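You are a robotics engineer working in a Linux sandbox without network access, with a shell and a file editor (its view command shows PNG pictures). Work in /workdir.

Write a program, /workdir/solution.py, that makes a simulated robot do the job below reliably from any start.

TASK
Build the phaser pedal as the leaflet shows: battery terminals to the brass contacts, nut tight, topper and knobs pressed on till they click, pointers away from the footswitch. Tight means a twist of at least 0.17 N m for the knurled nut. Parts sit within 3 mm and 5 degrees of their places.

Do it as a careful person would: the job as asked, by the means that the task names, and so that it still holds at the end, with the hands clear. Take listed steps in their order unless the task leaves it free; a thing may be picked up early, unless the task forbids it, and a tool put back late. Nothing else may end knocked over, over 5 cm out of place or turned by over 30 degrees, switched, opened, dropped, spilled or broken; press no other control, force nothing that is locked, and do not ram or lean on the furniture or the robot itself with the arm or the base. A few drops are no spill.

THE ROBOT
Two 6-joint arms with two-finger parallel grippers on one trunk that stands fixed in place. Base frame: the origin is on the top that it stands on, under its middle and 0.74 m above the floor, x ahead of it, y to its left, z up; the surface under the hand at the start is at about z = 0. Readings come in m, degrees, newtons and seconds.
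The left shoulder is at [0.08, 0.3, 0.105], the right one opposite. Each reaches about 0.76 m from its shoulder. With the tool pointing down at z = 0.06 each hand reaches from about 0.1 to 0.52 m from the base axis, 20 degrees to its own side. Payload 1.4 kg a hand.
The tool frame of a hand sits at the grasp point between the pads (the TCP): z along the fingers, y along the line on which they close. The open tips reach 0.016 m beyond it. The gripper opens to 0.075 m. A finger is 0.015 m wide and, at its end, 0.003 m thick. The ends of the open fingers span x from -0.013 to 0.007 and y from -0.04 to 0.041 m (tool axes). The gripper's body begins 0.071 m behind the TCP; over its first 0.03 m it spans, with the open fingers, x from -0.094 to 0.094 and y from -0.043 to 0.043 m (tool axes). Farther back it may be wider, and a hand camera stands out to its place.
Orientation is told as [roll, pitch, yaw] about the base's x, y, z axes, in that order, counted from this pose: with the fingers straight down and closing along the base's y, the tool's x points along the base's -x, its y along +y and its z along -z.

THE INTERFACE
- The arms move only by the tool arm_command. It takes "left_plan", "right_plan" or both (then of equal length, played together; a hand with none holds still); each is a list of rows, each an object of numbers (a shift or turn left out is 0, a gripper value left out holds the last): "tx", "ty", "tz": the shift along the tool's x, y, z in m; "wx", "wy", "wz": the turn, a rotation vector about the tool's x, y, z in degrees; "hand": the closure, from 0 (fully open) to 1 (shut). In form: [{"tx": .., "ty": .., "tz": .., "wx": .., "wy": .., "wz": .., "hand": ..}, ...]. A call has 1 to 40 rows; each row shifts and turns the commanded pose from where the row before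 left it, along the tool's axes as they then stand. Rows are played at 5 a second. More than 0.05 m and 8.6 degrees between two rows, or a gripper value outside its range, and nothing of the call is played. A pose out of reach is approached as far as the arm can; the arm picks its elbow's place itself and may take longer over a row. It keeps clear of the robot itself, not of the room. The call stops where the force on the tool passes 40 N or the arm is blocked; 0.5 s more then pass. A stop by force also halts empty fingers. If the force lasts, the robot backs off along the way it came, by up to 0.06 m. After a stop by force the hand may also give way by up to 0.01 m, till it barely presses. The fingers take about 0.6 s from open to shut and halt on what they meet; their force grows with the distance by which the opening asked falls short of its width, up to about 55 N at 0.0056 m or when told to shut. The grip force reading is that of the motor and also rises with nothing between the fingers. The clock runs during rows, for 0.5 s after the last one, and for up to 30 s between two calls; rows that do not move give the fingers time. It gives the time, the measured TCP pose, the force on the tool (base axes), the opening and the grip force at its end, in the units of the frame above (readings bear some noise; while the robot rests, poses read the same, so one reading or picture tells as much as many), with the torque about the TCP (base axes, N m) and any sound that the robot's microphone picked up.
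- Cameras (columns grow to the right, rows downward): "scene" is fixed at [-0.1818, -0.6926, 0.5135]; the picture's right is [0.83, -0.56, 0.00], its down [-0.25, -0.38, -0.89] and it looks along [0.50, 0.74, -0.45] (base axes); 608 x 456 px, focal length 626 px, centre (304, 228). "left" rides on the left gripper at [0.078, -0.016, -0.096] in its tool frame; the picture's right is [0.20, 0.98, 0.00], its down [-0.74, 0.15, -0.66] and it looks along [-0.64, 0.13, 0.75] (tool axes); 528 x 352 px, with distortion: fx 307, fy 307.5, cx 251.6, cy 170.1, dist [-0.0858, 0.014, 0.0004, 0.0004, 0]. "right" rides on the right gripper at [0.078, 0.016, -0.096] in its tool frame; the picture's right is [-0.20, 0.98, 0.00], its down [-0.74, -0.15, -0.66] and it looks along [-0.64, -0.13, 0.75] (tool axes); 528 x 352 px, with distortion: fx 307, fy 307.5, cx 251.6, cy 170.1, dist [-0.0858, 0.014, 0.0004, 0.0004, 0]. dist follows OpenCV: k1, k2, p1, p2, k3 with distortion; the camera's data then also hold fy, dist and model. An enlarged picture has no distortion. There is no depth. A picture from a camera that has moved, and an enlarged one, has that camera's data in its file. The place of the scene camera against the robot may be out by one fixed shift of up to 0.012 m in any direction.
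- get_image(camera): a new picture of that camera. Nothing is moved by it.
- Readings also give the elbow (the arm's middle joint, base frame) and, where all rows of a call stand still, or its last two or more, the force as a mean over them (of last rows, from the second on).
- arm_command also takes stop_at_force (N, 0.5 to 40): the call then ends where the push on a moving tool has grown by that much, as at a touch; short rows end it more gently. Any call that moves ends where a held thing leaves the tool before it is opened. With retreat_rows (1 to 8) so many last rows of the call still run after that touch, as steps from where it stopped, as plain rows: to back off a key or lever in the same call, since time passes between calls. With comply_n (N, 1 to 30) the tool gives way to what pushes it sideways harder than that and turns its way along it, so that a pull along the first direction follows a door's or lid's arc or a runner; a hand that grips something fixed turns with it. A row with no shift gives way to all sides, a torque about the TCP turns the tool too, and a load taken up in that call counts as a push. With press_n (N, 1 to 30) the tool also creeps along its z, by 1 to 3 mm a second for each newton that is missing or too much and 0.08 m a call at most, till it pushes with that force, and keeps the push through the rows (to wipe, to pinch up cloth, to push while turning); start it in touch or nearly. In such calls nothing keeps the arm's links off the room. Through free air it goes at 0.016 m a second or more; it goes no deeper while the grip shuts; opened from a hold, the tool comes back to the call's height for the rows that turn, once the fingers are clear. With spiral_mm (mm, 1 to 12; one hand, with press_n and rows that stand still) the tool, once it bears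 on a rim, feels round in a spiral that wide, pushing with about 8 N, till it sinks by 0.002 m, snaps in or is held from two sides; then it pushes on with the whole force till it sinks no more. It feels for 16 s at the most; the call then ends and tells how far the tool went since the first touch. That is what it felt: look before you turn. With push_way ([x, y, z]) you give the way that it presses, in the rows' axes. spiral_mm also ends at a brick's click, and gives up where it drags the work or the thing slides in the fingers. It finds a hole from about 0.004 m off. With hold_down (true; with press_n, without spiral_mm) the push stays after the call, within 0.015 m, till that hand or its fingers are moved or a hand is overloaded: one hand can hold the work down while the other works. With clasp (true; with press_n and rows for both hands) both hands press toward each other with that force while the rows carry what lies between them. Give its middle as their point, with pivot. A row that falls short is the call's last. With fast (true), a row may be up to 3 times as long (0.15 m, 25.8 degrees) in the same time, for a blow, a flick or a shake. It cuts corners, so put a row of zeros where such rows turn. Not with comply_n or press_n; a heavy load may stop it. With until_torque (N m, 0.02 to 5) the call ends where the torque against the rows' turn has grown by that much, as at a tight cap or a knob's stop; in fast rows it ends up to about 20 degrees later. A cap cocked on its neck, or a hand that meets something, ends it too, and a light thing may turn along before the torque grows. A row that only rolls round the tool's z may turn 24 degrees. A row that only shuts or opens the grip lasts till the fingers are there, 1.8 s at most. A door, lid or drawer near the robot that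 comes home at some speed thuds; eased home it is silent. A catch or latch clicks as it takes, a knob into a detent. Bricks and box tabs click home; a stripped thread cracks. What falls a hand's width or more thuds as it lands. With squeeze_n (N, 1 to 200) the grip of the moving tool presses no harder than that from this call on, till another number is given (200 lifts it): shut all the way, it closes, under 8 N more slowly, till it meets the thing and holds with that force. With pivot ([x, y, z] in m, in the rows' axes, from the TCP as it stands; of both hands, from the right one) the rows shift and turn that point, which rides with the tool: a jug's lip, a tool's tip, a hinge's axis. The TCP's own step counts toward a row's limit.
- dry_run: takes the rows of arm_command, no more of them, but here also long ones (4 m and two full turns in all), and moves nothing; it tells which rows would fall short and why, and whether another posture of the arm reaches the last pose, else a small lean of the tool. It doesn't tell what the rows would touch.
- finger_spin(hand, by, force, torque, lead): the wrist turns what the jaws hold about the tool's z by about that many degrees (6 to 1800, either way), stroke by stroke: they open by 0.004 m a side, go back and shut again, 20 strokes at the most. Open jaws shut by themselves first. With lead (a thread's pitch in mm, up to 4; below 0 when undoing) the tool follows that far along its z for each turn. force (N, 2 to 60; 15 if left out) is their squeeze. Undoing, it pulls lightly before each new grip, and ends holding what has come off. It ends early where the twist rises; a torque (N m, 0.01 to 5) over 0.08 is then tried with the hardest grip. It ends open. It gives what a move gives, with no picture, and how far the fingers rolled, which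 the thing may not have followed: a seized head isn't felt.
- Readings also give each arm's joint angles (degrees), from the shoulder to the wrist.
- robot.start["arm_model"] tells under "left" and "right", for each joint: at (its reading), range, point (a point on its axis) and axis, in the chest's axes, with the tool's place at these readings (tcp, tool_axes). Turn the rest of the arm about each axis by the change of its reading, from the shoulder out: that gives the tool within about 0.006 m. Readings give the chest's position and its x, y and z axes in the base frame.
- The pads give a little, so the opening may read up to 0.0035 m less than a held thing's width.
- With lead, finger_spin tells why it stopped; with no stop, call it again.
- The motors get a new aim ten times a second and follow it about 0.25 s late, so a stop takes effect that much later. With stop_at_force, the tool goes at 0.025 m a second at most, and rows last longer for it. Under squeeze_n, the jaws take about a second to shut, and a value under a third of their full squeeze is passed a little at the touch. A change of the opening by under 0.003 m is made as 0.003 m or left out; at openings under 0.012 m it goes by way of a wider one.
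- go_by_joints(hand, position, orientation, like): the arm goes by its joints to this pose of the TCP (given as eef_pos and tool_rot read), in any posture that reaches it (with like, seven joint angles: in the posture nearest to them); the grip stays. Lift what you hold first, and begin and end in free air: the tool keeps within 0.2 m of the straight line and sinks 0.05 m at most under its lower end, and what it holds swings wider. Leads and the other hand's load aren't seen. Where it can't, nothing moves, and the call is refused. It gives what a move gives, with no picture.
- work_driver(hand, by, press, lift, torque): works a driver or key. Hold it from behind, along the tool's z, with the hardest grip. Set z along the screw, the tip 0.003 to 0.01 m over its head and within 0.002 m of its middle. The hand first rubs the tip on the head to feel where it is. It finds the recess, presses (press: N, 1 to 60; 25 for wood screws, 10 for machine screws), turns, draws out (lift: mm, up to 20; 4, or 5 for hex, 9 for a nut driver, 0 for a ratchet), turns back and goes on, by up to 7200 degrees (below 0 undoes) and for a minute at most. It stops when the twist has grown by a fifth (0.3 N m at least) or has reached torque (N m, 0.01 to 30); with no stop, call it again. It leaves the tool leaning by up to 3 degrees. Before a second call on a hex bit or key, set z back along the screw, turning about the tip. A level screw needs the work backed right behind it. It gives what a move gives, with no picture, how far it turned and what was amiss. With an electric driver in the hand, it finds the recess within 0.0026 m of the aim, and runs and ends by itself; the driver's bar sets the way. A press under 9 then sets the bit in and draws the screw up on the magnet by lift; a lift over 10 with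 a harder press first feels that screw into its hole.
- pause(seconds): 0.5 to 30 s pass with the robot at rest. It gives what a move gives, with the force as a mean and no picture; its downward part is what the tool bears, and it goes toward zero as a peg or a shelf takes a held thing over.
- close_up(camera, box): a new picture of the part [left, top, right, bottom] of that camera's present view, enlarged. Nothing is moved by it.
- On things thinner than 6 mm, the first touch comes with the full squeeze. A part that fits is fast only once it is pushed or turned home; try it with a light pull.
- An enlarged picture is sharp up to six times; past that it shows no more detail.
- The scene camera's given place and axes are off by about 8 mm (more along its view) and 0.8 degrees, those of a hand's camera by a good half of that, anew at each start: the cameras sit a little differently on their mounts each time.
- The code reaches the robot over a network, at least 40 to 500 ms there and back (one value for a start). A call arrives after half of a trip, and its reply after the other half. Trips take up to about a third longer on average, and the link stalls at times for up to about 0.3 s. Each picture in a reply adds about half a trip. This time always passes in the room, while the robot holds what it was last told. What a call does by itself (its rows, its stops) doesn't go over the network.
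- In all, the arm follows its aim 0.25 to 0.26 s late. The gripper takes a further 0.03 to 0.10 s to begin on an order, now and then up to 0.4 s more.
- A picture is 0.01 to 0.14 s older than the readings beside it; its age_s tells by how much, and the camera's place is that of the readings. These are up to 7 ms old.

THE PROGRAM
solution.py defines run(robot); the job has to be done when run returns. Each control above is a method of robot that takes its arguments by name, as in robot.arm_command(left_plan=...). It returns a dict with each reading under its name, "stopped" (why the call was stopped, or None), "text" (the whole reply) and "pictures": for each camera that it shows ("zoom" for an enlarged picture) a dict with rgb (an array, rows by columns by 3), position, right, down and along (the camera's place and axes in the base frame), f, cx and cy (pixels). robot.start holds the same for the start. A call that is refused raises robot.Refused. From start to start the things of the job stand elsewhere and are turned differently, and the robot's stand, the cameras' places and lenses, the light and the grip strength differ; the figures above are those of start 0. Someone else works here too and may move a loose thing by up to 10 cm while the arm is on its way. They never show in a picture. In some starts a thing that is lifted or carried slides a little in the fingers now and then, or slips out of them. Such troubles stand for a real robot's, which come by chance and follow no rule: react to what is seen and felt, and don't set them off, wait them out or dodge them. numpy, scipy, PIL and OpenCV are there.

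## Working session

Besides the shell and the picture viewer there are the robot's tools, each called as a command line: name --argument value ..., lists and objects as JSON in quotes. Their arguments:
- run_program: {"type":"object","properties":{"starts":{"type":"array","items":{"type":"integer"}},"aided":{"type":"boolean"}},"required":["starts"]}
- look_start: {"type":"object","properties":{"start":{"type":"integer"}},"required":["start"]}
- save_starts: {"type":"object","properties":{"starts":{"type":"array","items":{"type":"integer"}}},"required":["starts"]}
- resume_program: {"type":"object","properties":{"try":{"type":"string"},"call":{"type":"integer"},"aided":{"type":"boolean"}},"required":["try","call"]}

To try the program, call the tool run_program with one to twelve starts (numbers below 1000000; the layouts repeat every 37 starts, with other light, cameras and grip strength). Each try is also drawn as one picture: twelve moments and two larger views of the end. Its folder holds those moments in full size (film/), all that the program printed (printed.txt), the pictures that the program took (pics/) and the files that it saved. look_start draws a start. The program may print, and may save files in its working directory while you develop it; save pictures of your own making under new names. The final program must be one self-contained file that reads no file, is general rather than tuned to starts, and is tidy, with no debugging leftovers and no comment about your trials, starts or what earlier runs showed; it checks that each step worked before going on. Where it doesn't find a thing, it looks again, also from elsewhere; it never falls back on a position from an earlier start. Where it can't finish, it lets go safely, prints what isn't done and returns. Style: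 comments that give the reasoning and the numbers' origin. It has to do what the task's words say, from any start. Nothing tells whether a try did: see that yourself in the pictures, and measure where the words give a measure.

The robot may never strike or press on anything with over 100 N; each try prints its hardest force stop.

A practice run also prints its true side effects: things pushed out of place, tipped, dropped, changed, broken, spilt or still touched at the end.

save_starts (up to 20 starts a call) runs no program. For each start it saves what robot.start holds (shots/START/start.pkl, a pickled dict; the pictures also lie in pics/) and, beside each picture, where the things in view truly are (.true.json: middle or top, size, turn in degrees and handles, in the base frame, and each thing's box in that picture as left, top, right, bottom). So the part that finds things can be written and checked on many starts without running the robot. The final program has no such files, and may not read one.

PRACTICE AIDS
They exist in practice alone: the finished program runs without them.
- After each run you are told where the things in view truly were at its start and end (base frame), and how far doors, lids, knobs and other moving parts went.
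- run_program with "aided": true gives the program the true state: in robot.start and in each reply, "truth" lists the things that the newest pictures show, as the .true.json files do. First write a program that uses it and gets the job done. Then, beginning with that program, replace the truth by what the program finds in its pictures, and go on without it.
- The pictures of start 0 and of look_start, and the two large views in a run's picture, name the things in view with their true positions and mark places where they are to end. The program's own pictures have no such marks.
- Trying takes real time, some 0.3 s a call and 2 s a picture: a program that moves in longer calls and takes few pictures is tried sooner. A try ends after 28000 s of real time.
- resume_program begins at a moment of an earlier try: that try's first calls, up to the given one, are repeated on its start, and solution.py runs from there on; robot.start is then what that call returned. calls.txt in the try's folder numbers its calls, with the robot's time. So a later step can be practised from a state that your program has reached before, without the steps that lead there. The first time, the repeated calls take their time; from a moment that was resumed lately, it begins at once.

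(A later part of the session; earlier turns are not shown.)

run_program --starts '[79,81,91,89,112,114,120,122,124,127,129,130]'

```text
start 79: the program ran to its end; ended at 252 s after 175 calls; force stops 0; side effects: none; picture: runs/036_start79/film.png
truly, at the start (base frame, m): pedal base middle [0.258, -0.037, 0.034], turned -93.0 degrees; pedal jack middle [0.229, 0.272, 0.016], turned -88.0 degrees; pedal jack middle [0.284, 0.274, 0.016], turned -88.0 degrees; block battery middle [0.348, 0.236, 0.015], turned -88.0 degrees; phaser circuit board middle [0.251, 0.202, 0.032], turned -88.0 degrees; pedal shell middle [0.291, -0.15, 0.027], turned -87.0 degrees; pointer knob middle [0.354, -0.204, 0.015], turned -87.0 degrees; teal band t-shirt middle [0.513, -0.271, 0.032], its own corners (two of the hem, then the upper outer ends) [[0.434, -0.275, 0.001], [0.506, -0.267, 0.001], [0.562, -0.369, 0.001], [0.458, -0.194, 0.001]], the middle of its top edge [0.597, -0.293, 0.005], 21% lying open; pedal electronics board middle [0.29, 0.234, 0.008], turned -88.0 degrees; pedal leaflet middle [0.582, 0.295, 0.133], turned -93.0 degrees; pedal hardware board middle [0.294, -0.19, 0.005], turned -87.0 degrees
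truly, at the end (base frame, m): pedal base middle [0.258, -0.037, 0.034], turned -93.0 degrees; pedal jack middle [0.285, -0.056, 0.017], turned -92.0 degrees; pedal jack middle [0.287, -0.019, 0.017], turned 87.0 degrees; block battery middle [0.299, 0.239, 0.015], turned -92.0 degrees; phaser circuit board middle [0.251, 0.202, 0.032], turned -88.0 degrees; pedal shell middle [0.291, -0.15, 0.027], turned -87.0 degrees; knurled nut middle [0.235, -0.211, 0.011], turned 3.0 degrees; footswitch topper middle [0.267, -0.253, 0.013], turned 3.0 degrees; pointer knob middle [0.295, -0.208, 0.015], turned -87.0 degrees; pointer knob middle [0.327, -0.25, 0.015], turned -87.0 degrees; pointer knob middle [0.354, -0.204, 0.015], turned -87.0 degrees; pedal hardware board middle [0.294, -0.19, 0.005], turned -87.0 degrees; pedal electronics board middle [0.29, 0.234, 0.008], turned -88.0 degrees; teal band t-shirt middle [0.513, -0.271, 0.032], its own corners (two of the hem, then the upper outer ends) [[0.434, -0.275, 0.001], [0.506, -0.267, 0.001], [0.562, -0.369, 0.001], [0.458, -0.194, 0.001]], the middle of its top edge [0.597, -0.293, 0.005], 21% lying open; pedal leaflet middle [0.582, 0.295, 0.133], turned -93.0 degrees
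truly, parts that move: heated propagator warmth selector turns from 0 (shut) to 150 (open) degrees: 0 at the start, 0 to 0 on the way, 0 at the end
0 DROP battery; the battery is nowhere to be seen
real 568.9604249000549 cpu 67.756462365

start 81: the program ran to its end; ended at 505 s after 410 calls; force stops 0; side effects: none; picture: runs/036_start81/film.png
truly, at the start (base frame, m): pedal base middle [0.285, -0.066, 0.034], turned -67.0 degrees; pedal jack middle [0.228, 0.221, 0.016], turned -94.0 degrees; pedal jack middle [0.282, 0.218, 0.016], turned -94.0 degrees; block battery middle [0.343, 0.173, 0.015], turned -94.0 degrees; phaser circuit board middle [0.243, 0.15, 0.032], turned -94.0 degrees; pedal shell middle [0.299, -0.204, 0.027], turned -96.0 degrees; knurled nut middle [0.234, -0.255, 0.011], turned -6.0 degrees; footswitch topper middle [0.259, -0.302, 0.013], turned -6.0 degrees; pointer knob middle [0.293, -0.262, 0.015], turned -96.0 degrees; pointer knob middle [0.318, -0.309, 0.015], turned -96.0 degrees; pointer knob middle [0.353, -0.268, 0.015], turned -96.0 degrees; teal band t-shirt middle [0.513, -0.321, 0.032], its own corners (two of the hem, then the upper outer ends) [[0.434, -0.325, 0.001], [0.506, -0.317, 0.001], [0.562, -0.419, 0.001], [0.458, -0.244, 0.001]], the middle of its top edge [0.597, -0.343, 0.005], 21% lying open; pedal hardware board middle [0.295, -0.244, 0.005], turned -96.0 degrees; pedal leaflet middle [0.593, 0.259, 0.133], turned -89.0 degrees; pedal electronics board middle [0.285, 0.177, 0.008], turned -94.0 degrees; toaster browning dial middle [0.422, 0.7, 0.178], turned to 100.0 degrees (shut 0.0, open 250.0)
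truly, at the end (base frame, m): pedal base middle [0.284, -0.065, 0.034], turned -67.0 degrees; pedal jack middle [0.318, -0.071, 0.017], turned -67.0 degrees; pedal jack middle [0.303, -0.037, 0.017], turned 113.0 degrees; block battery middle [0.267, -0.073, 0.016], turned -67.0 degrees; phaser circuit board middle [0.313, -0.053, 0.044], turned -67.0 degrees; pedal shell middle [0.299, -0.204, 0.027], turned -96.0 degrees; knurled nut middle [0.234, -0.255, 0.011], turned -6.0 degrees; footswitch topper middle [0.259, -0.302, 0.013], turned -6.0 degrees; pointer knob middle [0.293, -0.262, 0.015], turned -96.0 degrees; pointer knob middle [0.318, -0.309, 0.015], turned -96.0 degrees; pointer knob middle [0.353, -0.268, 0.015], turned -96.0 degrees; pedal hardware board middle [0.295, -0.244, 0.005], turned -96.0 degrees; pedal electronics board middle [0.284, 0.177, 0.008], turned -93.0 degrees; teal band t-shirt middle [0.513, -0.321, 0.032], its own corners (two of the hem, then the upper outer ends) [[0.434, -0.325, 0.001], [0.506, -0.317, 0.001], [0.562, -0.419, 0.001], [0.458, -0.244, 0.001]], the middle of its top edge [0.597, -0.343, 0.005], 21% lying open; pedal leaflet middle [0.593, 0.259, 0.133], turned -89.0 degrees
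truly, parts that move: toaster browning dial turns from 0 (shut) to 250 (open) degrees: 100 at the start, 100 to 100 on the way, 100 at the end
0 first jack is no longer where it w; DROP battery; DROP battery; DROP battery; shift179; shift88; battery or its neighbour is no lon; shift88; DROP board; shift102; DROP board; DROP board; SHOVE; pedal is no longer where it was; ALL DONE
real 1116.3805887699127 cpu 82.307155182

start 91: the program ran to its end; ended at 362 s after 304 calls; force stops 0; side effects: none; picture: runs/036_start91/film.png
truly, at the start (base frame, m): pedal base middle [0.281, -0.06, 0.034], turned -98.0 degrees; pedal jack middle [0.244, 0.228, 0.016], turned -82.0 degrees; pedal jack middle [0.298, 0.236, 0.016], turned -82.0 degrees; block battery middle [0.366, 0.204, 0.015], turned -82.0 degrees; phaser circuit board middle [0.273, 0.161, 0.032], turned -82.0 degrees; pedal shell middle [0.29, -0.195, 0.027], turned -90.0 degrees; knurled nut middle [0.23, -0.253, 0.011], turned 0.0 degrees; footswitch topper middle [0.26, -0.297, 0.013], turned 0.0 degrees; pointer knob middle [0.29, -0.253, 0.015], turned -90.0 degrees; pointer knob middle [0.32, -0.297, 0.015], turned -90.0 degrees; pointer knob middle [0.35, -0.253, 0.015], turned -90.0 degrees; teal band t-shirt middle [0.513, -0.321, 0.032], its own corners (two of the hem, then the upper outer ends) [[0.434, -0.325, 0.001], [0.506, -0.317, 0.001], [0.562, -0.419, 0.001], [0.458, -0.244, 0.001]], the middle of its top edge [0.597, -0.343, 0.005], 21% lying open; pedal hardware board middle [0.29, -0.235, 0.005], turned -90.0 degrees; pedal electronics board middle [0.308, 0.196, 0.008], turned -82.0 degrees; pedal leaflet middle [0.586, 0.24, 0.133], turned -90.0 degrees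; toaster browning dial middle [0.422, 0.7, 0.178], turned to 100.0 degrees (shut 0.0, open 250.0)
truly, at the end (base frame, m): pedal base middle [0.281, -0.06, 0.034], turned -98.0 degrees; pedal jack middle [0.305, -0.083, 0.017], turned -98.0 degrees; pedal jack middle [0.311, -0.046, 0.017], turned 81.0 degrees; block battery middle [0.262, -0.057, 0.016], turned -99.0 degrees; phaser circuit board middle [0.312, -0.064, 0.044], turned -98.0 degrees; pedal shell middle [0.29, -0.195, 0.027], turned -90.0 degrees; knurled nut middle [0.23, -0.253, 0.011], turned 0.0 degrees; footswitch topper middle [0.26, -0.297, 0.013], turned 0.0 degrees; pointer knob middle [0.29, -0.253, 0.015], turned -90.0 degrees; pointer knob middle [0.32, -0.297, 0.015], turned -90.0 degrees; pointer knob middle [0.35, -0.253, 0.015], turned -90.0 degrees; pedal hardware board middle [0.29, -0.235, 0.005], turned -90.0 degrees; pedal electronics board middle [0.308, 0.196, 0.008], turned -82.0 degrees; teal band t-shirt middle [0.513, -0.321, 0.032], its own corners (two of the hem, then the upper outer ends) [[0.434, -0.325, 0.001], [0.506, -0.317, 0.001], [0.562, -0.419, 0.001], [0.458, -0.244, 0.001]], the middle of its top edge [0.597, -0.343, 0.005], 21% lying open; pedal leaflet middle [0.586, 0.24, 0.133], turned -90.0 degrees
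truly, parts that move: toaster browning dial turns from 0 (shut) to 250 (open) degrees: 100 at the start, 100 to 100 on the way, 100 at the end
0 DROP battery; DROP battery; DROP battery; DROP board; DROP board; DROP board; ALL DONE
real 788.5664100646973 cpu 60.047662726

start 89: the program ran to its end; ended at 424 s after 363 calls; force stops 0; side effects: none; picture: runs/036_start89/film.png
truly, at the start (base frame, m): pedal base middle [0.244, -0.015, 0.034], turned -90.0 degrees; pedal jack middle [0.238, 0.272, 0.016], turned -94.0 degrees; pedal jack middle [0.293, 0.268, 0.016], turned -94.0 degrees; block battery middle [0.353, 0.222, 0.015], turned -94.0 degrees; phaser circuit board middle [0.253, 0.2, 0.032], turned -94.0 degrees; pedal shell middle [0.288, -0.16, 0.027], turned -86.0 degrees; knurled nut middle [0.231, -0.221, 0.011], turned 4.0 degrees; footswitch topper middle [0.264, -0.263, 0.013], turned 4.0 degrees; teal band t-shirt middle [0.513, -0.271, 0.032], its own corners (two of the hem, then the upper outer ends) [[0.434, -0.275, 0.001], [0.506, -0.267, 0.001], [0.562, -0.369, 0.001], [0.458, -0.194, 0.001]], the middle of its top edge [0.597, -0.293, 0.005], 21% lying open; pedal electronics board middle [0.295, 0.227, 0.008], turned -94.0 degrees; pedal leaflet middle [0.579, 0.302, 0.133], turned -92.0 degrees; pedal hardware board middle [0.29, -0.199, 0.005], turned -86.0 degrees
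truly, at the end (base frame, m): pedal base middle [0.244, -0.015, 0.034], turned -90.0 degrees; pedal jack middle [0.272, -0.033, 0.017], turned -90.0 degrees; pedal jack middle [0.272, 0.003, 0.017], turned 90.0 degrees; block battery middle [0.226, -0.016, 0.016], turned -90.0 degrees; phaser circuit board middle [0.275, -0.014, 0.044], turned -90.0 degrees; pedal shell middle [0.288, -0.16, 0.027], turned -86.0 degrees; knurled nut middle [0.231, -0.221, 0.011], turned 4.0 degrees; footswitch topper middle [0.264, -0.263, 0.013], turned 4.0 degrees; pointer knob middle [0.291, -0.217, 0.015], turned -86.0 degrees; pointer knob middle [0.324, -0.259, 0.015], turned -86.0 degrees; pointer knob middle [0.351, -0.214, 0.015], turned -86.0 degrees; pedal hardware board middle [0.29, -0.199, 0.005], turned -86.0 degrees; pedal electronics board middle [0.295, 0.227, 0.008], turned -95.0 degrees; teal band t-shirt middle [0.513, -0.271, 0.032], its own corners (two of the hem, then the upper outer ends) [[0.434, -0.275, 0.001], [0.506, -0.267, 0.001], [0.562, -0.369, 0.001], [0.458, -0.194, 0.001]], the middle of its top edge [0.597, -0.293, 0.005], 21% lying open; pedal leaflet middle [0.579, 0.302, 0.133], turned -92.0 degrees
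0 DROP battery; DROP battery; shift176; shift92; DROP battery; right hand was held up on its way; DROP board; DROP board; DROP board; ALL DONE
real 919.1788504123688 cpu 76.805487978

start 112: the program ran to its end; ended at 334 s after 304 calls; force stops 0; side effects: none; picture: runs/036_start112/film.png
truly, at the start (base frame, m): pedal base middle [0.302, -0.036, 0.034], turned -93.0 degrees; pedal jack middle [0.233, 0.246, 0.016], turned -68.0 degrees; pedal jack middle [0.284, 0.267, 0.016], turned -68.0 degrees; block battery middle [0.358, 0.253, 0.015], turned -68.0 degrees; phaser circuit board middle [0.278, 0.188, 0.032], turned -68.0 degrees; pedal shell middle [0.291, -0.143, 0.027], turned -90.0 degrees; knurled nut middle [0.231, -0.2, 0.011], turned 0.0 degrees; footswitch topper middle [0.261, -0.244, 0.013], turned 0.0 degrees; pointer knob middle [0.291, -0.201, 0.015], turned -90.0 degrees; pointer knob middle [0.321, -0.245, 0.015], turned -90.0 degrees; pointer knob middle [0.351, -0.201, 0.015], turned -90.0 degrees; teal band t-shirt middle [0.513, -0.271, 0.032], its own corners (two of the hem, then the upper outer ends) [[0.434, -0.275, 0.001], [0.506, -0.267, 0.001], [0.562, -0.369, 0.001], [0.458, -0.194, 0.001]], the middle of its top edge [0.597, -0.293, 0.005], 21% lying open; pedal electronics board middle [0.304, 0.231, 0.008], turned -68.0 degrees; pedal leaflet middle [0.595, 0.293, 0.133], turned -91.0 degrees; pedal hardware board middle [0.291, -0.183, 0.005], turned -90.0 degrees
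truly, at the end (base frame, m): pedal base middle [0.302, -0.036, 0.034], turned -93.0 degrees; pedal jack middle [0.329, -0.055, 0.017], turned -93.0 degrees; pedal jack middle [0.331, -0.019, 0.017], turned 87.0 degrees; block battery middle [0.284, -0.036, 0.016], turned -93.0 degrees; phaser circuit board middle [0.334, -0.038, 0.044], turned -93.0 degrees; pedal shell middle [0.291, -0.143, 0.027], turned -90.0 degrees; knurled nut middle [0.231, -0.2, 0.011], turned 0.0 degrees; footswitch topper middle [0.261, -0.244, 0.013], turned 0.0 degrees; pointer knob middle [0.291, -0.201, 0.015], turned -90.0 degrees; pointer knob middle [0.321, -0.245, 0.015], turned -90.0 degrees; pointer knob middle [0.351, -0.201, 0.015], turned -90.0 degrees; pedal hardware board middle [0.291, -0.183, 0.005], turned -90.0 degrees; pedal electronics board middle [0.304, 0.231, 0.008], turned -68.0 degrees; teal band t-shirt middle [0.513, -0.271, 0.032], its own corners (two of the hem, then the upper outer ends) [[0.434, -0.275, 0.001], [0.506, -0.267, 0.001], [0.562, -0.369, 0.001], [0.458, -0.194, 0.001]], the middle of its top edge [0.597, -0.293, 0.005], 21% lying open; pedal leaflet middle [0.595, 0.293, 0.133], turned -91.0 degrees
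0 DROP battery; DROP battery; DROP battery; DROP board; DROP board; DROP board; ALL DONE
real 765.8115179538727 cpu 57.515458846

start 114: the program ran to its end; ended at 483 s after 352 calls; force stops 0; side effects: none; picture: runs/036_start114/film.png
truly, at the start (base frame, m): pedal base middle [0.255, -0.04, 0.034], turned -94.0 degrees; pedal jack middle [0.239, 0.266, 0.016], turned -87.0 degrees; pedal jack middle [0.294, 0.269, 0.016], turned -87.0 degrees; block battery middle [0.359, 0.232, 0.015], turned -87.0 degrees; phaser circuit board middle [0.262, 0.197, 0.032], turned -87.0 degrees; pedal shell middle [0.293, -0.161, 0.027], turned -90.0 degrees; knurled nut middle [0.233, -0.22, 0.011], turned 0.0 degrees; footswitch topper middle [0.263, -0.263, 0.013], turned 0.0 degrees; pointer knob middle [0.293, -0.219, 0.015], turned -90.0 degrees; pointer knob middle [0.323, -0.263, 0.015], turned -90.0 degrees; pointer knob middle [0.353, -0.219, 0.015], turned -90.0 degrees; teal band t-shirt middle [0.513, -0.271, 0.032], its own corners (two of the hem, then the upper outer ends) [[0.434, -0.275, 0.001], [0.506, -0.267, 0.001], [0.562, -0.369, 0.001], [0.458, -0.194, 0.001]], the middle of its top edge [0.597, -0.293, 0.005], 21% lying open; pedal electronics board middle [0.301, 0.229, 0.008], turned -87.0 degrees; pedal leaflet middle [0.585, 0.31, 0.133], turned -90.0 degrees; pedal hardware board middle [0.293, -0.201, 0.005], turned -90.0 degrees; heated propagator lamp switch middle [0.18, -0.664, 0.145], turned to -0.0 degrees (shut 0.0, open 48.0)
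truly, at the end (base frame, m): pedal base middle [0.255, -0.04, 0.034], turned -94.0 degrees; pedal jack middle [0.282, -0.06, 0.017], turned -93.0 degrees; pedal jack middle [0.284, -0.024, 0.017], turned 86.0 degrees; block battery middle [0.237, -0.039, 0.016], turned -94.0 degrees; phaser circuit board middle [0.287, -0.042, 0.044], turned -94.0 degrees; pedal shell middle [0.293, -0.161, 0.027], turned -90.0 degrees; knurled nut middle [0.233, -0.22, 0.011], turned 0.0 degrees; footswitch topper middle [0.263, -0.263, 0.013], turned 0.0 degrees; pointer knob middle [0.293, -0.219, 0.015], turned -90.0 degrees; pointer knob middle [0.323, -0.263, 0.015], turned -90.0 degrees; pointer knob middle [0.353, -0.219, 0.015], turned -90.0 degrees; pedal hardware board middle [0.293, -0.201, 0.005], turned -90.0 degrees; pedal electronics board middle [0.301, 0.229, 0.008], turned -87.0 degrees; teal band t-shirt middle [0.513, -0.271, 0.032], its own corners (two of the hem, then the upper outer ends) [[0.434, -0.275, 0.001], [0.506, -0.267, 0.001], [0.562, -0.369, 0.001], [0.458, -0.194, 0.001]], the middle of its top edge [0.597, -0.293, 0.005], 21% lying open; cress seedling middle [-0.1, -0.57, 0.173], turned 80.0 degrees; pedal leaflet middle [0.585, 0.31, 0.133], turned -90.0 degrees
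truly, parts that move: heated propagator lamp switch turns from 0 (shut) to 48 (open) degrees: -0 at the start, -0 to -0 on the way, -0 at the end
0 DROP battery; DROP battery; shift90; DROP battery; DROP board; DROP board; DROP board; SHOVE; pedal is no longer where it was; ALL DONE
real 1023.9134540557861 cpu 64.397213387

start 120: the program ran to its end; ended at 330 s after 271 calls; force stops 0; side effects: none; picture: runs/036_start120/film.png
truly, at the start (base frame, m): pedal base middle [0.233, -0.049, 0.034], turned -96.0 degrees; pedal jack middle [0.245, 0.221, 0.016], turned -83.0 degrees; pedal jack middle [0.3, 0.228, 0.016], turned -83.0 degrees; block battery middle [0.368, 0.195, 0.015], turned -83.0 degrees; phaser circuit board middle [0.274, 0.153, 0.032], turned -83.0 degrees; pedal shell middle [0.298, -0.202, 0.027], turned -96.0 degrees; knurled nut middle [0.233, -0.254, 0.011], turned -6.0 degrees; footswitch topper middle [0.258, -0.3, 0.013], turned -6.0 degrees; pointer knob middle [0.292, -0.26, 0.015], turned -96.0 degrees; pointer knob middle [0.318, -0.306, 0.015], turned -96.0 degrees; pointer knob middle [0.352, -0.265, 0.015], turned -96.0 degrees; teal band t-shirt middle [0.513, -0.321, 0.032], its own corners (two of the hem, then the upper outer ends) [[0.434, -0.325, 0.001], [0.506, -0.317, 0.001], [0.562, -0.419, 0.001], [0.458, -0.244, 0.001]], the middle of its top edge [0.597, -0.343, 0.005], 21% lying open; pedal leaflet middle [0.558, 0.256, 0.133], turned -87.0 degrees; pedal hardware board middle [0.294, -0.242, 0.005], turned -96.0 degrees; pedal electronics board middle [0.31, 0.188, 0.008], turned -83.0 degrees; kitchen scale middle [0.28, 0.7, 0.149], turned -90.0 degrees
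truly, at the end (base frame, m): pedal base middle [0.233, -0.049, 0.034], turned -96.0 degrees; pedal jack middle [0.259, -0.07, 0.018], turned -96.0 degrees; pedal jack middle [0.3, 0.228, 0.016], turned -83.0 degrees; block battery middle [0.368, 0.195, 0.015], turned -83.0 degrees; phaser circuit board middle [0.274, 0.153, 0.032], turned -82.0 degrees; pedal shell middle [0.298, -0.202, 0.027], turned -96.0 degrees; knurled nut middle [0.233, -0.254, 0.011], turned -6.0 degrees; footswitch topper middle [0.258, -0.3, 0.013], turned -6.0 degrees; pointer knob middle [0.292, -0.26, 0.015], turned -96.0 degrees; pointer knob middle [0.318, -0.306, 0.015], turned -96.0 degrees; pointer knob middle [0.352, -0.265, 0.015], turned -96.0 degrees; pedal hardware board middle [0.294, -0.242, 0.005], turned -96.0 degrees; pedal electronics board middle [0.31, 0.188, 0.008], turned -83.0 degrees; teal band t-shirt middle [0.513, -0.321, 0.032], its own corners (two of the hem, then the upper outer ends) [[0.434, -0.325, 0.001], [0.506, -0.317, 0.001], [0.562, -0.419, 0.001], [0.458, -0.244, 0.001]], the middle of its top edge [0.597, -0.343, 0.005], 21% lying open; pedal leaflet middle [0.558, 0.256, 0.133], turned -87.0 degrees
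1 DROP first jack; shift55; first jack or its neighbour is no ; shift55; first jack is no longer where it w; shift98; first jack is no longer where it w; shift2; first jack is no longer where it w; shift1; shift1; shift0; right hand was held up on its way; shift0; right hand was held up on its way; shift0; right hand was held up on its way; shift0; right hand was held up on its way; shift0; right hand was held up on its way; shift0; right hand was held up on its way
real 766.339949131012 cpu 118.162320018

start 122: the program ran to its end; ended at 2112 s after 1694 calls; force stops 0; side effects: phaser knob red is still touched; picture: runs/036_start122/film.png
truly, at the start (base frame, m): pedal base middle [0.285, -0.026, 0.034], turned -98.0 degrees; pedal jack middle [0.23, 0.281, 0.016], turned -90.0 degrees; pedal jack middle [0.285, 0.281, 0.016], turned -90.0 degrees; block battery middle [0.348, 0.24, 0.015], turned -90.0 degrees; phaser circuit board middle [0.25, 0.21, 0.032], turned -90.0 degrees; pedal shell middle [0.29, -0.145, 0.027], turned -90.0 degrees; footswitch topper middle [0.26, -0.247, 0.013], turned 0.0 degrees; pointer knob middle [0.29, -0.203, 0.015], turned -90.0 degrees; pointer knob middle [0.32, -0.247, 0.015], turned -90.0 degrees; pointer knob middle [0.35, -0.203, 0.015], turned -90.0 degrees; teal band t-shirt middle [0.513, -0.271, 0.032], its own corners (two of the hem, then the upper outer ends) [[0.434, -0.275, 0.001], [0.506, -0.267, 0.001], [0.562, -0.369, 0.001], [0.458, -0.194, 0.001]], the middle of its top edge [0.597, -0.293, 0.005], 21% lying open; pedal electronics board middle [0.29, 0.24, 0.008], turned -90.0 degrees; pedal leaflet middle [0.576, 0.307, 0.133], turned -93.0 degrees; pedal hardware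 board middle [0.29, -0.185, 0.005], turned -90.0 degrees
truly, at the end (base frame, m): pedal base middle [0.284, -0.025, 0.034], turned -99.0 degrees; pedal jack middle [0.315, -0.012, 0.017], turned 81.0 degrees; block battery middle [0.265, -0.023, 0.016], turned -99.0 degrees; phaser circuit board middle [0.315, -0.03, 0.044], turned -99.0 degrees; pedal shell middle [0.284, -0.025, 0.028], turned -99.0 degrees; knurled nut middle [0.236, -0.018, 0.053], turned 121.0 degrees; footswitch topper middle [0.236, -0.018, 0.066], turned 36.0 degrees; pointer knob middle [0.291, -0.203, 0.015], turned -90.0 degrees; pointer knob middle [0.295, -0.04, 0.079], turned -99.0 degrees; pointer knob middle [0.302, -0.028, 0.059], turned -98.0 degrees; pedal hardware board middle [0.292, -0.184, 0.005], turned -90.0 degrees; pedal electronics board middle [0.29, 0.24, 0.008], turned -90.0 degrees; teal band t-shirt middle [0.513, -0.271, 0.032], its own corners (two of the hem, then the upper outer ends) [[0.434, -0.275, 0.001], [0.506, -0.267, 0.001], [0.562, -0.369, 0.001], [0.458, -0.194, 0.001]], the middle of its top edge [0.597, -0.293, 0.005], 21% lying open; pedal leaflet middle [0.576, 0.307, 0.133], turned -93.0 degrees
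truly, parts that move: heated propagator warmth selector turns from 0 (shut) to 150 (open) degrees: 0 at the start, 0 to 0 on the way, 0 at the end
1 DROP first jack; shift94; second jack or its neighbour is no; shift89; shift89; board slipped out of fingers; DROP shell; DROP nut; DROP topper; shift179; shift89; shift179; shift94; shift179; shift88; shift179; shift94; DROP black knob; shift89; SHOVE; red knob will not go into its seat; red knob will not go into its seat; red knob will not go into its seat; red knob will not go into its seat; red knob will not go into its seat; red knob will not go into its seat
real 5202.667712211609 cpu 218.157203218

start 124: the program ran to its end; ended at 440 s after 387 calls; force stops 0; side effects: none; picture: runs/036_start124/film.png
truly, at the start (base frame, m): pedal base middle [0.228, -0.012, 0.034], turned -99.0 degrees; pedal jack middle [0.189, 0.263, 0.016], turned -84.0 degrees; pedal jack middle [0.244, 0.269, 0.016], turned -84.0 degrees; block battery middle [0.31, 0.234, 0.015], turned -84.0 degrees; phaser circuit board middle [0.216, 0.195, 0.032], turned -84.0 degrees; pedal shell middle [0.247, -0.141, 0.027], turned -90.0 degrees; teal band t-shirt middle [0.463, -0.271, 0.032], its own corners (two of the hem, then the upper outer ends) [[0.384, -0.275, 0.001], [0.456, -0.267, 0.001], [0.512, -0.369, 0.001], [0.408, -0.194, 0.001]], the middle of its top edge [0.547, -0.293, 0.005], 21% lying open; pedal leaflet middle [0.537, 0.303, 0.133], turned -87.0 degrees; pedal electronics board middle [0.253, 0.229, 0.008], turned -84.0 degrees; pedal hardware board middle [0.247, -0.181, 0.005], turned -90.0 degrees; lantern pane middle [0.313, 0.355, -0.217], turned -90.0 degrees; lantern pane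 middle [0.261, 0.355, -0.217], turned -90.0 degrees; cross bar middle [0.261, 0.261, -0.239], turned -90.0 degrees; lantern glass board middle [0.235, 0.355, -0.24], turned -90.0 degrees
truly, at the end (base frame, m): pedal base middle [0.228, -0.012, 0.034], turned -99.0 degrees; pedal jack middle [0.253, -0.035, 0.017], turned -99.0 degrees; block battery middle [0.209, -0.01, 0.016], turned -99.0 degrees; phaser circuit board middle [0.259, -0.018, 0.044], turned -99.0 degrees; pedal shell middle [0.247, -0.141, 0.027], turned -90.0 degrees; knurled nut middle [0.187, -0.199, 0.011], turned 0.0 degrees; pointer knob middle [0.247, -0.199, 0.015], turned -90.0 degrees; pointer knob middle [0.277, -0.243, 0.015], turned -90.0 degrees; pointer knob middle [0.307, -0.199, 0.015], turned -90.0 degrees; pedal hardware board middle [0.247, -0.181, 0.005], turned -90.0 degrees; pedal electronics board middle [0.255, 0.229, 0.008], turned -84.0 degrees; teal band t-shirt middle [0.463, -0.271, 0.032], its own corners (two of the hem, then the upper outer ends) [[0.384, -0.275, 0.001], [0.456, -0.267, 0.001], [0.512, -0.369, 0.001], [0.408, -0.194, 0.001]], the middle of its top edge [0.547, -0.293, 0.005], 21% lying open; pedal leaflet middle [0.537, 0.303, 0.133], turned -87.0 degrees; cross bar middle [0.261, 0.261, -0.239], turned -90.0 degrees
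truly, parts that move: kitchen scale tare button slides from 0 (shut) to 2 (open) mm: -0 at the start, -0 to -0 on the way, -0 at the end
0 DROP battery; DROP battery; DROP battery; DROP board; shift119; left hand cannot reach [261. 178. ; shift118; shift118; DROP board; shift0; DROP board; ALL DONE
real 1014.2638022899628 cpu 78.735299321

start 127: the program ran to its end; ended at 831 s after 846 calls; force stops 0; side effects: none; picture: runs/036_start127/film.png
truly, at the start (base frame, m): pedal base middle [0.302, -0.027, 0.034], turned -81.0 degrees; pedal jack middle [0.23, 0.274, 0.016], turned -89.0 degrees; pedal jack middle [0.285, 0.275, 0.016], turned -89.0 degrees; block battery middle [0.349, 0.235, 0.015], turned -89.0 degrees; phaser circuit board middle [0.251, 0.204, 0.032], turned -89.0 degrees; pedal shell middle [0.3, -0.146, 0.027], turned -92.0 degrees; knurled nut middle [0.238, -0.201, 0.011], turned -2.0 degrees; footswitch topper middle [0.266, -0.247, 0.013], turned -2.0 degrees; pointer knob middle [0.298, -0.204, 0.015], turned -92.0 degrees; pointer knob middle [0.326, -0.249, 0.015], turned -92.0 degrees; pointer knob middle [0.358, -0.207, 0.015], turned -92.0 degrees; teal band t-shirt middle [0.513, -0.271, 0.032], its own corners (two of the hem, then the upper outer ends) [[0.434, -0.275, 0.001], [0.506, -0.267, 0.001], [0.562, -0.369, 0.001], [0.458, -0.194, 0.001]], the middle of its top edge [0.597, -0.293, 0.005], 21% lying open; pedal electronics board middle [0.291, 0.234, 0.008], turned -89.0 degrees; pedal leaflet middle [0.573, 0.29, 0.133], turned -90.0 degrees; pedal hardware board middle [0.299, -0.186, 0.005], turned -92.0 degrees
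truly, at the end (base frame, m): pedal base middle [0.302, -0.028, 0.034], turned -80.0 degrees; pedal jack middle [0.326, -0.005, 0.017], turned 100.0 degrees; block battery middle [0.283, -0.031, 0.016], turned -80.0 degrees; pedal shell middle [0.302, -0.028, 0.028], turned -80.0 degrees; knurled nut middle [0.254, -0.036, 0.053], turned -56.0 degrees; footswitch topper middle [0.254, -0.036, 0.066], turned 40.0 degrees; pointer knob middle [0.344, -0.006, 0.059], turned -80.0 degrees; pointer knob middle [0.349, -0.033, 0.059], turned -79.0 degrees; pointer knob middle [0.32, -0.025, 0.059], turned -79.0 degrees; pedal hardware board middle [0.3, -0.184, 0.005], turned -93.0 degrees; pedal electronics board middle [0.291, 0.234, 0.008], turned -89.0 degrees; teal band t-shirt middle [0.513, -0.271, 0.032], its own corners (two of the hem, then the upper outer ends) [[0.434, -0.275, 0.001], [0.506, -0.267, 0.001], [0.562, -0.369, 0.001], [0.458, -0.194, 0.001]], the middle of its top edge [0.597, -0.293, 0.005], 21% lying open; pedal leaflet middle [0.573, 0.29, 0.133], turned -90.0 degrees
1 DROP first jack; shift90; DROP shell; shell or its neighbour is no longe; DROP nut; DROP topper; SHOVE; pedal is no longer where it was; DROP cream knob; shift92; shift179; shift90; ALL DONE
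real 2210.0975844860077 cpu 110.511580038

start 129: the program ran to its end; ended at 331 s after 286 calls; force stops 0; side effects: none; picture: runs/036_start129/film.png
truly, at the start (base frame, m): pedal base middle [0.241, -0.018, 0.034], turned -109.0 degrees; pedal jack middle [0.184, 0.256, 0.016], turned -77.0 degrees; pedal jack middle [0.237, 0.268, 0.016], turned -77.0 degrees; block battery middle [0.308, 0.242, 0.015], turned -77.0 degrees; phaser circuit board middle [0.219, 0.191, 0.032], turned -77.0 degrees; pedal shell middle [0.247, -0.151, 0.027], turned -96.0 degrees; knurled nut middle [0.181, -0.202, 0.011], turned -6.0 degrees; teal band t-shirt middle [0.463, -0.271, 0.032], its own corners (two of the hem, then the upper outer ends) [[0.384, -0.275, 0.001], [0.456, -0.267, 0.001], [0.512, -0.369, 0.001], [0.408, -0.194, 0.001]], the middle of its top edge [0.547, -0.293, 0.005], 21% lying open; pedal leaflet middle [0.52, 0.296, 0.133], turned -92.0 degrees; pedal electronics board middle [0.251, 0.229, 0.008], turned -77.0 degrees; pedal hardware board middle [0.242, -0.191, 0.005], turned -96.0 degrees; lantern pane middle [0.313, 0.355, -0.217], turned -90.0 degrees; lantern pane middle [0.261, 0.355, -0.217], turned -90.0 degrees; lantern glass board middle [0.235, 0.355, -0.24], turned -90.0 degrees
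truly, at the end (base frame, m): pedal base middle [0.241, -0.018, 0.034], turned -110.0 degrees; pedal jack middle [0.261, -0.045, 0.017], turned -109.0 degrees; block battery middle [0.224, -0.012, 0.016], turned -110.0 degrees; phaser circuit board middle [0.271, -0.028, 0.044], turned -109.0 degrees; pedal shell middle [0.247, -0.151, 0.027], turned -96.0 degrees; knurled nut middle [0.181, -0.202, 0.011], turned -6.0 degrees; pointer knob middle [0.24, -0.209, 0.015], turned -96.0 degrees; pointer knob middle [0.265, -0.256, 0.015], turned -96.0 degrees; pointer knob middle [0.3, -0.216, 0.015], turned -96.0 degrees; pedal hardware board middle [0.242, -0.191, 0.005], turned -96.0 degrees; pedal electronics board middle [0.251, 0.229, 0.008], turned -77.0 degrees; teal band t-shirt middle [0.463, -0.271, 0.032], its own corners (two of the hem, then the upper outer ends) [[0.384, -0.275, 0.001], [0.456, -0.267, 0.001], [0.512, -0.369, 0.001], [0.408, -0.194, 0.001]], the middle of its top edge [0.547, -0.293, 0.005], 21% lying open; pedal leaflet middle [0.52, 0.296, 0.133], turned -92.0 degrees
truly, parts that move: kitchen scale tare button slides from 0 (shut) to 2 (open) mm: -0 at the start, -0 to -0 on the way, -0 at the end
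0 DROP battery; DROP battery; DROP battery; DROP board; DROP board; DROP board; ALL DONE
real 760.0248682498932 cpu 54.383707542

start 130: the program ran to its end; ended at 372 s after 323 calls; force stops 0; side effects: none; picture: runs/036_start130/film.png
truly, at the start (base frame, m): pedal base middle [0.277, -0.031, 0.034], turned -90.0 degrees; pedal jack middle [0.241, 0.287, 0.016], turned -102.0 degrees; pedal jack middle [0.295, 0.275, 0.016], turned -102.0 degrees; block battery middle [0.348, 0.222, 0.015], turned -102.0 degrees; phaser circuit board middle [0.245, 0.213, 0.032], turned -102.0 degrees; pedal shell middle [0.304, -0.146, 0.027], turned -95.0 degrees; knurled nut middle [0.238, -0.198, 0.011], turned -5.0 degrees; footswitch topper middle [0.264, -0.245, 0.013], turned -5.0 degrees; teal band t-shirt middle [0.513, -0.271, 0.032], its own corners (two of the hem, then the upper outer ends) [[0.434, -0.275, 0.001], [0.506, -0.267, 0.001], [0.562, -0.369, 0.001], [0.458, -0.194, 0.001]], the middle of its top edge [0.597, -0.293, 0.005], 21% lying open; pedal electronics board middle [0.291, 0.234, 0.008], turned -102.0 degrees; pedal leaflet middle [0.58, 0.291, 0.133], turned -89.0 degrees; pedal hardware board middle [0.3, -0.186, 0.005], turned -95.0 degrees
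truly, at the end (base frame, m): pedal base middle [0.277, -0.031, 0.034], turned -90.0 degrees; pedal jack middle [0.305, -0.049, 0.017], turned -91.0 degrees; pedal jack middle [0.305, -0.012, 0.017], turned 89.0 degrees; block battery middle [0.258, -0.031, 0.016], turned -91.0 degrees; phaser circuit board middle [0.309, -0.031, 0.044], turned -90.0 degrees; pedal shell middle [0.304, -0.146, 0.027], turned -95.0 degrees; knurled nut middle [0.238, -0.198, 0.011], turned -5.0 degrees; footswitch topper middle [0.264, -0.245, 0.013], turned -5.0 degrees; pointer knob middle [0.298, -0.204, 0.015], turned -95.0 degrees; pointer knob middle [0.324, -0.251, 0.015], turned -95.0 degrees; pointer knob middle [0.358, -0.21, 0.015], turned -95.0 degrees; pedal hardware board middle [0.3, -0.186, 0.005], turned -95.0 degrees; pedal electronics board middle [0.291, 0.234, 0.008], turned -102.0 degrees; teal band t-shirt middle [0.513, -0.271, 0.032], its own corners (two of the hem, then the upper outer ends) [[0.434, -0.275, 0.001], [0.506, -0.267, 0.001], [0.562, -0.369, 0.001], [0.458, -0.194, 0.001]], the middle of its top edge [0.597, -0.293, 0.005], 21% lying open; pedal leaflet middle [0.58, 0.291, 0.133], turned -89.0 degrees
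truly, parts that move: kitchen scale tare button slides from 0 (shut) to 2 (open) mm: -0 at the start, -0 to -0 on the way, -0 at the end
0 DROP battery; DROP battery; DROP battery; DROP board; shift102; DROP board; DROP board; ALL DONE
real 838.3086783885956 cpu 63.373067111
```

```bash
cd /workdir; wc -l src/*.py; ls runs | tail -20; cat build.py
```

```text
   182 src/a_geom.py
   125 src/b_edges.py
   101 src/c_belief.py
   200 src/d_parts.py
   280 src/e_arm.py
   419 src/f_eyes.py
   605 src/g_job.py
    16 src/h_run.py
   105 src/z_dev.py
  2033 total
035_start80
035_start81
035_start82
035_start84
035_start86
035_start88
035_start89
035_start91
036_start112
036_start114
036_start120
036_start122
036_start124
036_start127
036_start129
036_start130
036_start79
036_start81
036_start89
036_start91
import re,sys,glob
"""build.py EXP  -> dev build;  build.py final -> the finished program"""
final=sys.argv[1]=='final'
files=sorted(glob.glob('/workdir/src/[a-y]_*.py'))+([] if final else ['/workdir/src/z_dev.py',sys.argv[1]])
out=''
for f in files:
    s=open(f).read()
    s=re.sub(r'^from [a-z]_\w+ import \*\n','',s,flags=re.M)
    if final: s=re.sub(r'^.*#DEV\n','',s,flags=re.M)
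    out+=s.strip('\n')+'\n\n\n'
open(sys.argv[2] if len(sys.argv)>2 else '/workdir/solution.py','w').write(out.rstrip('\n')+'\n')
```

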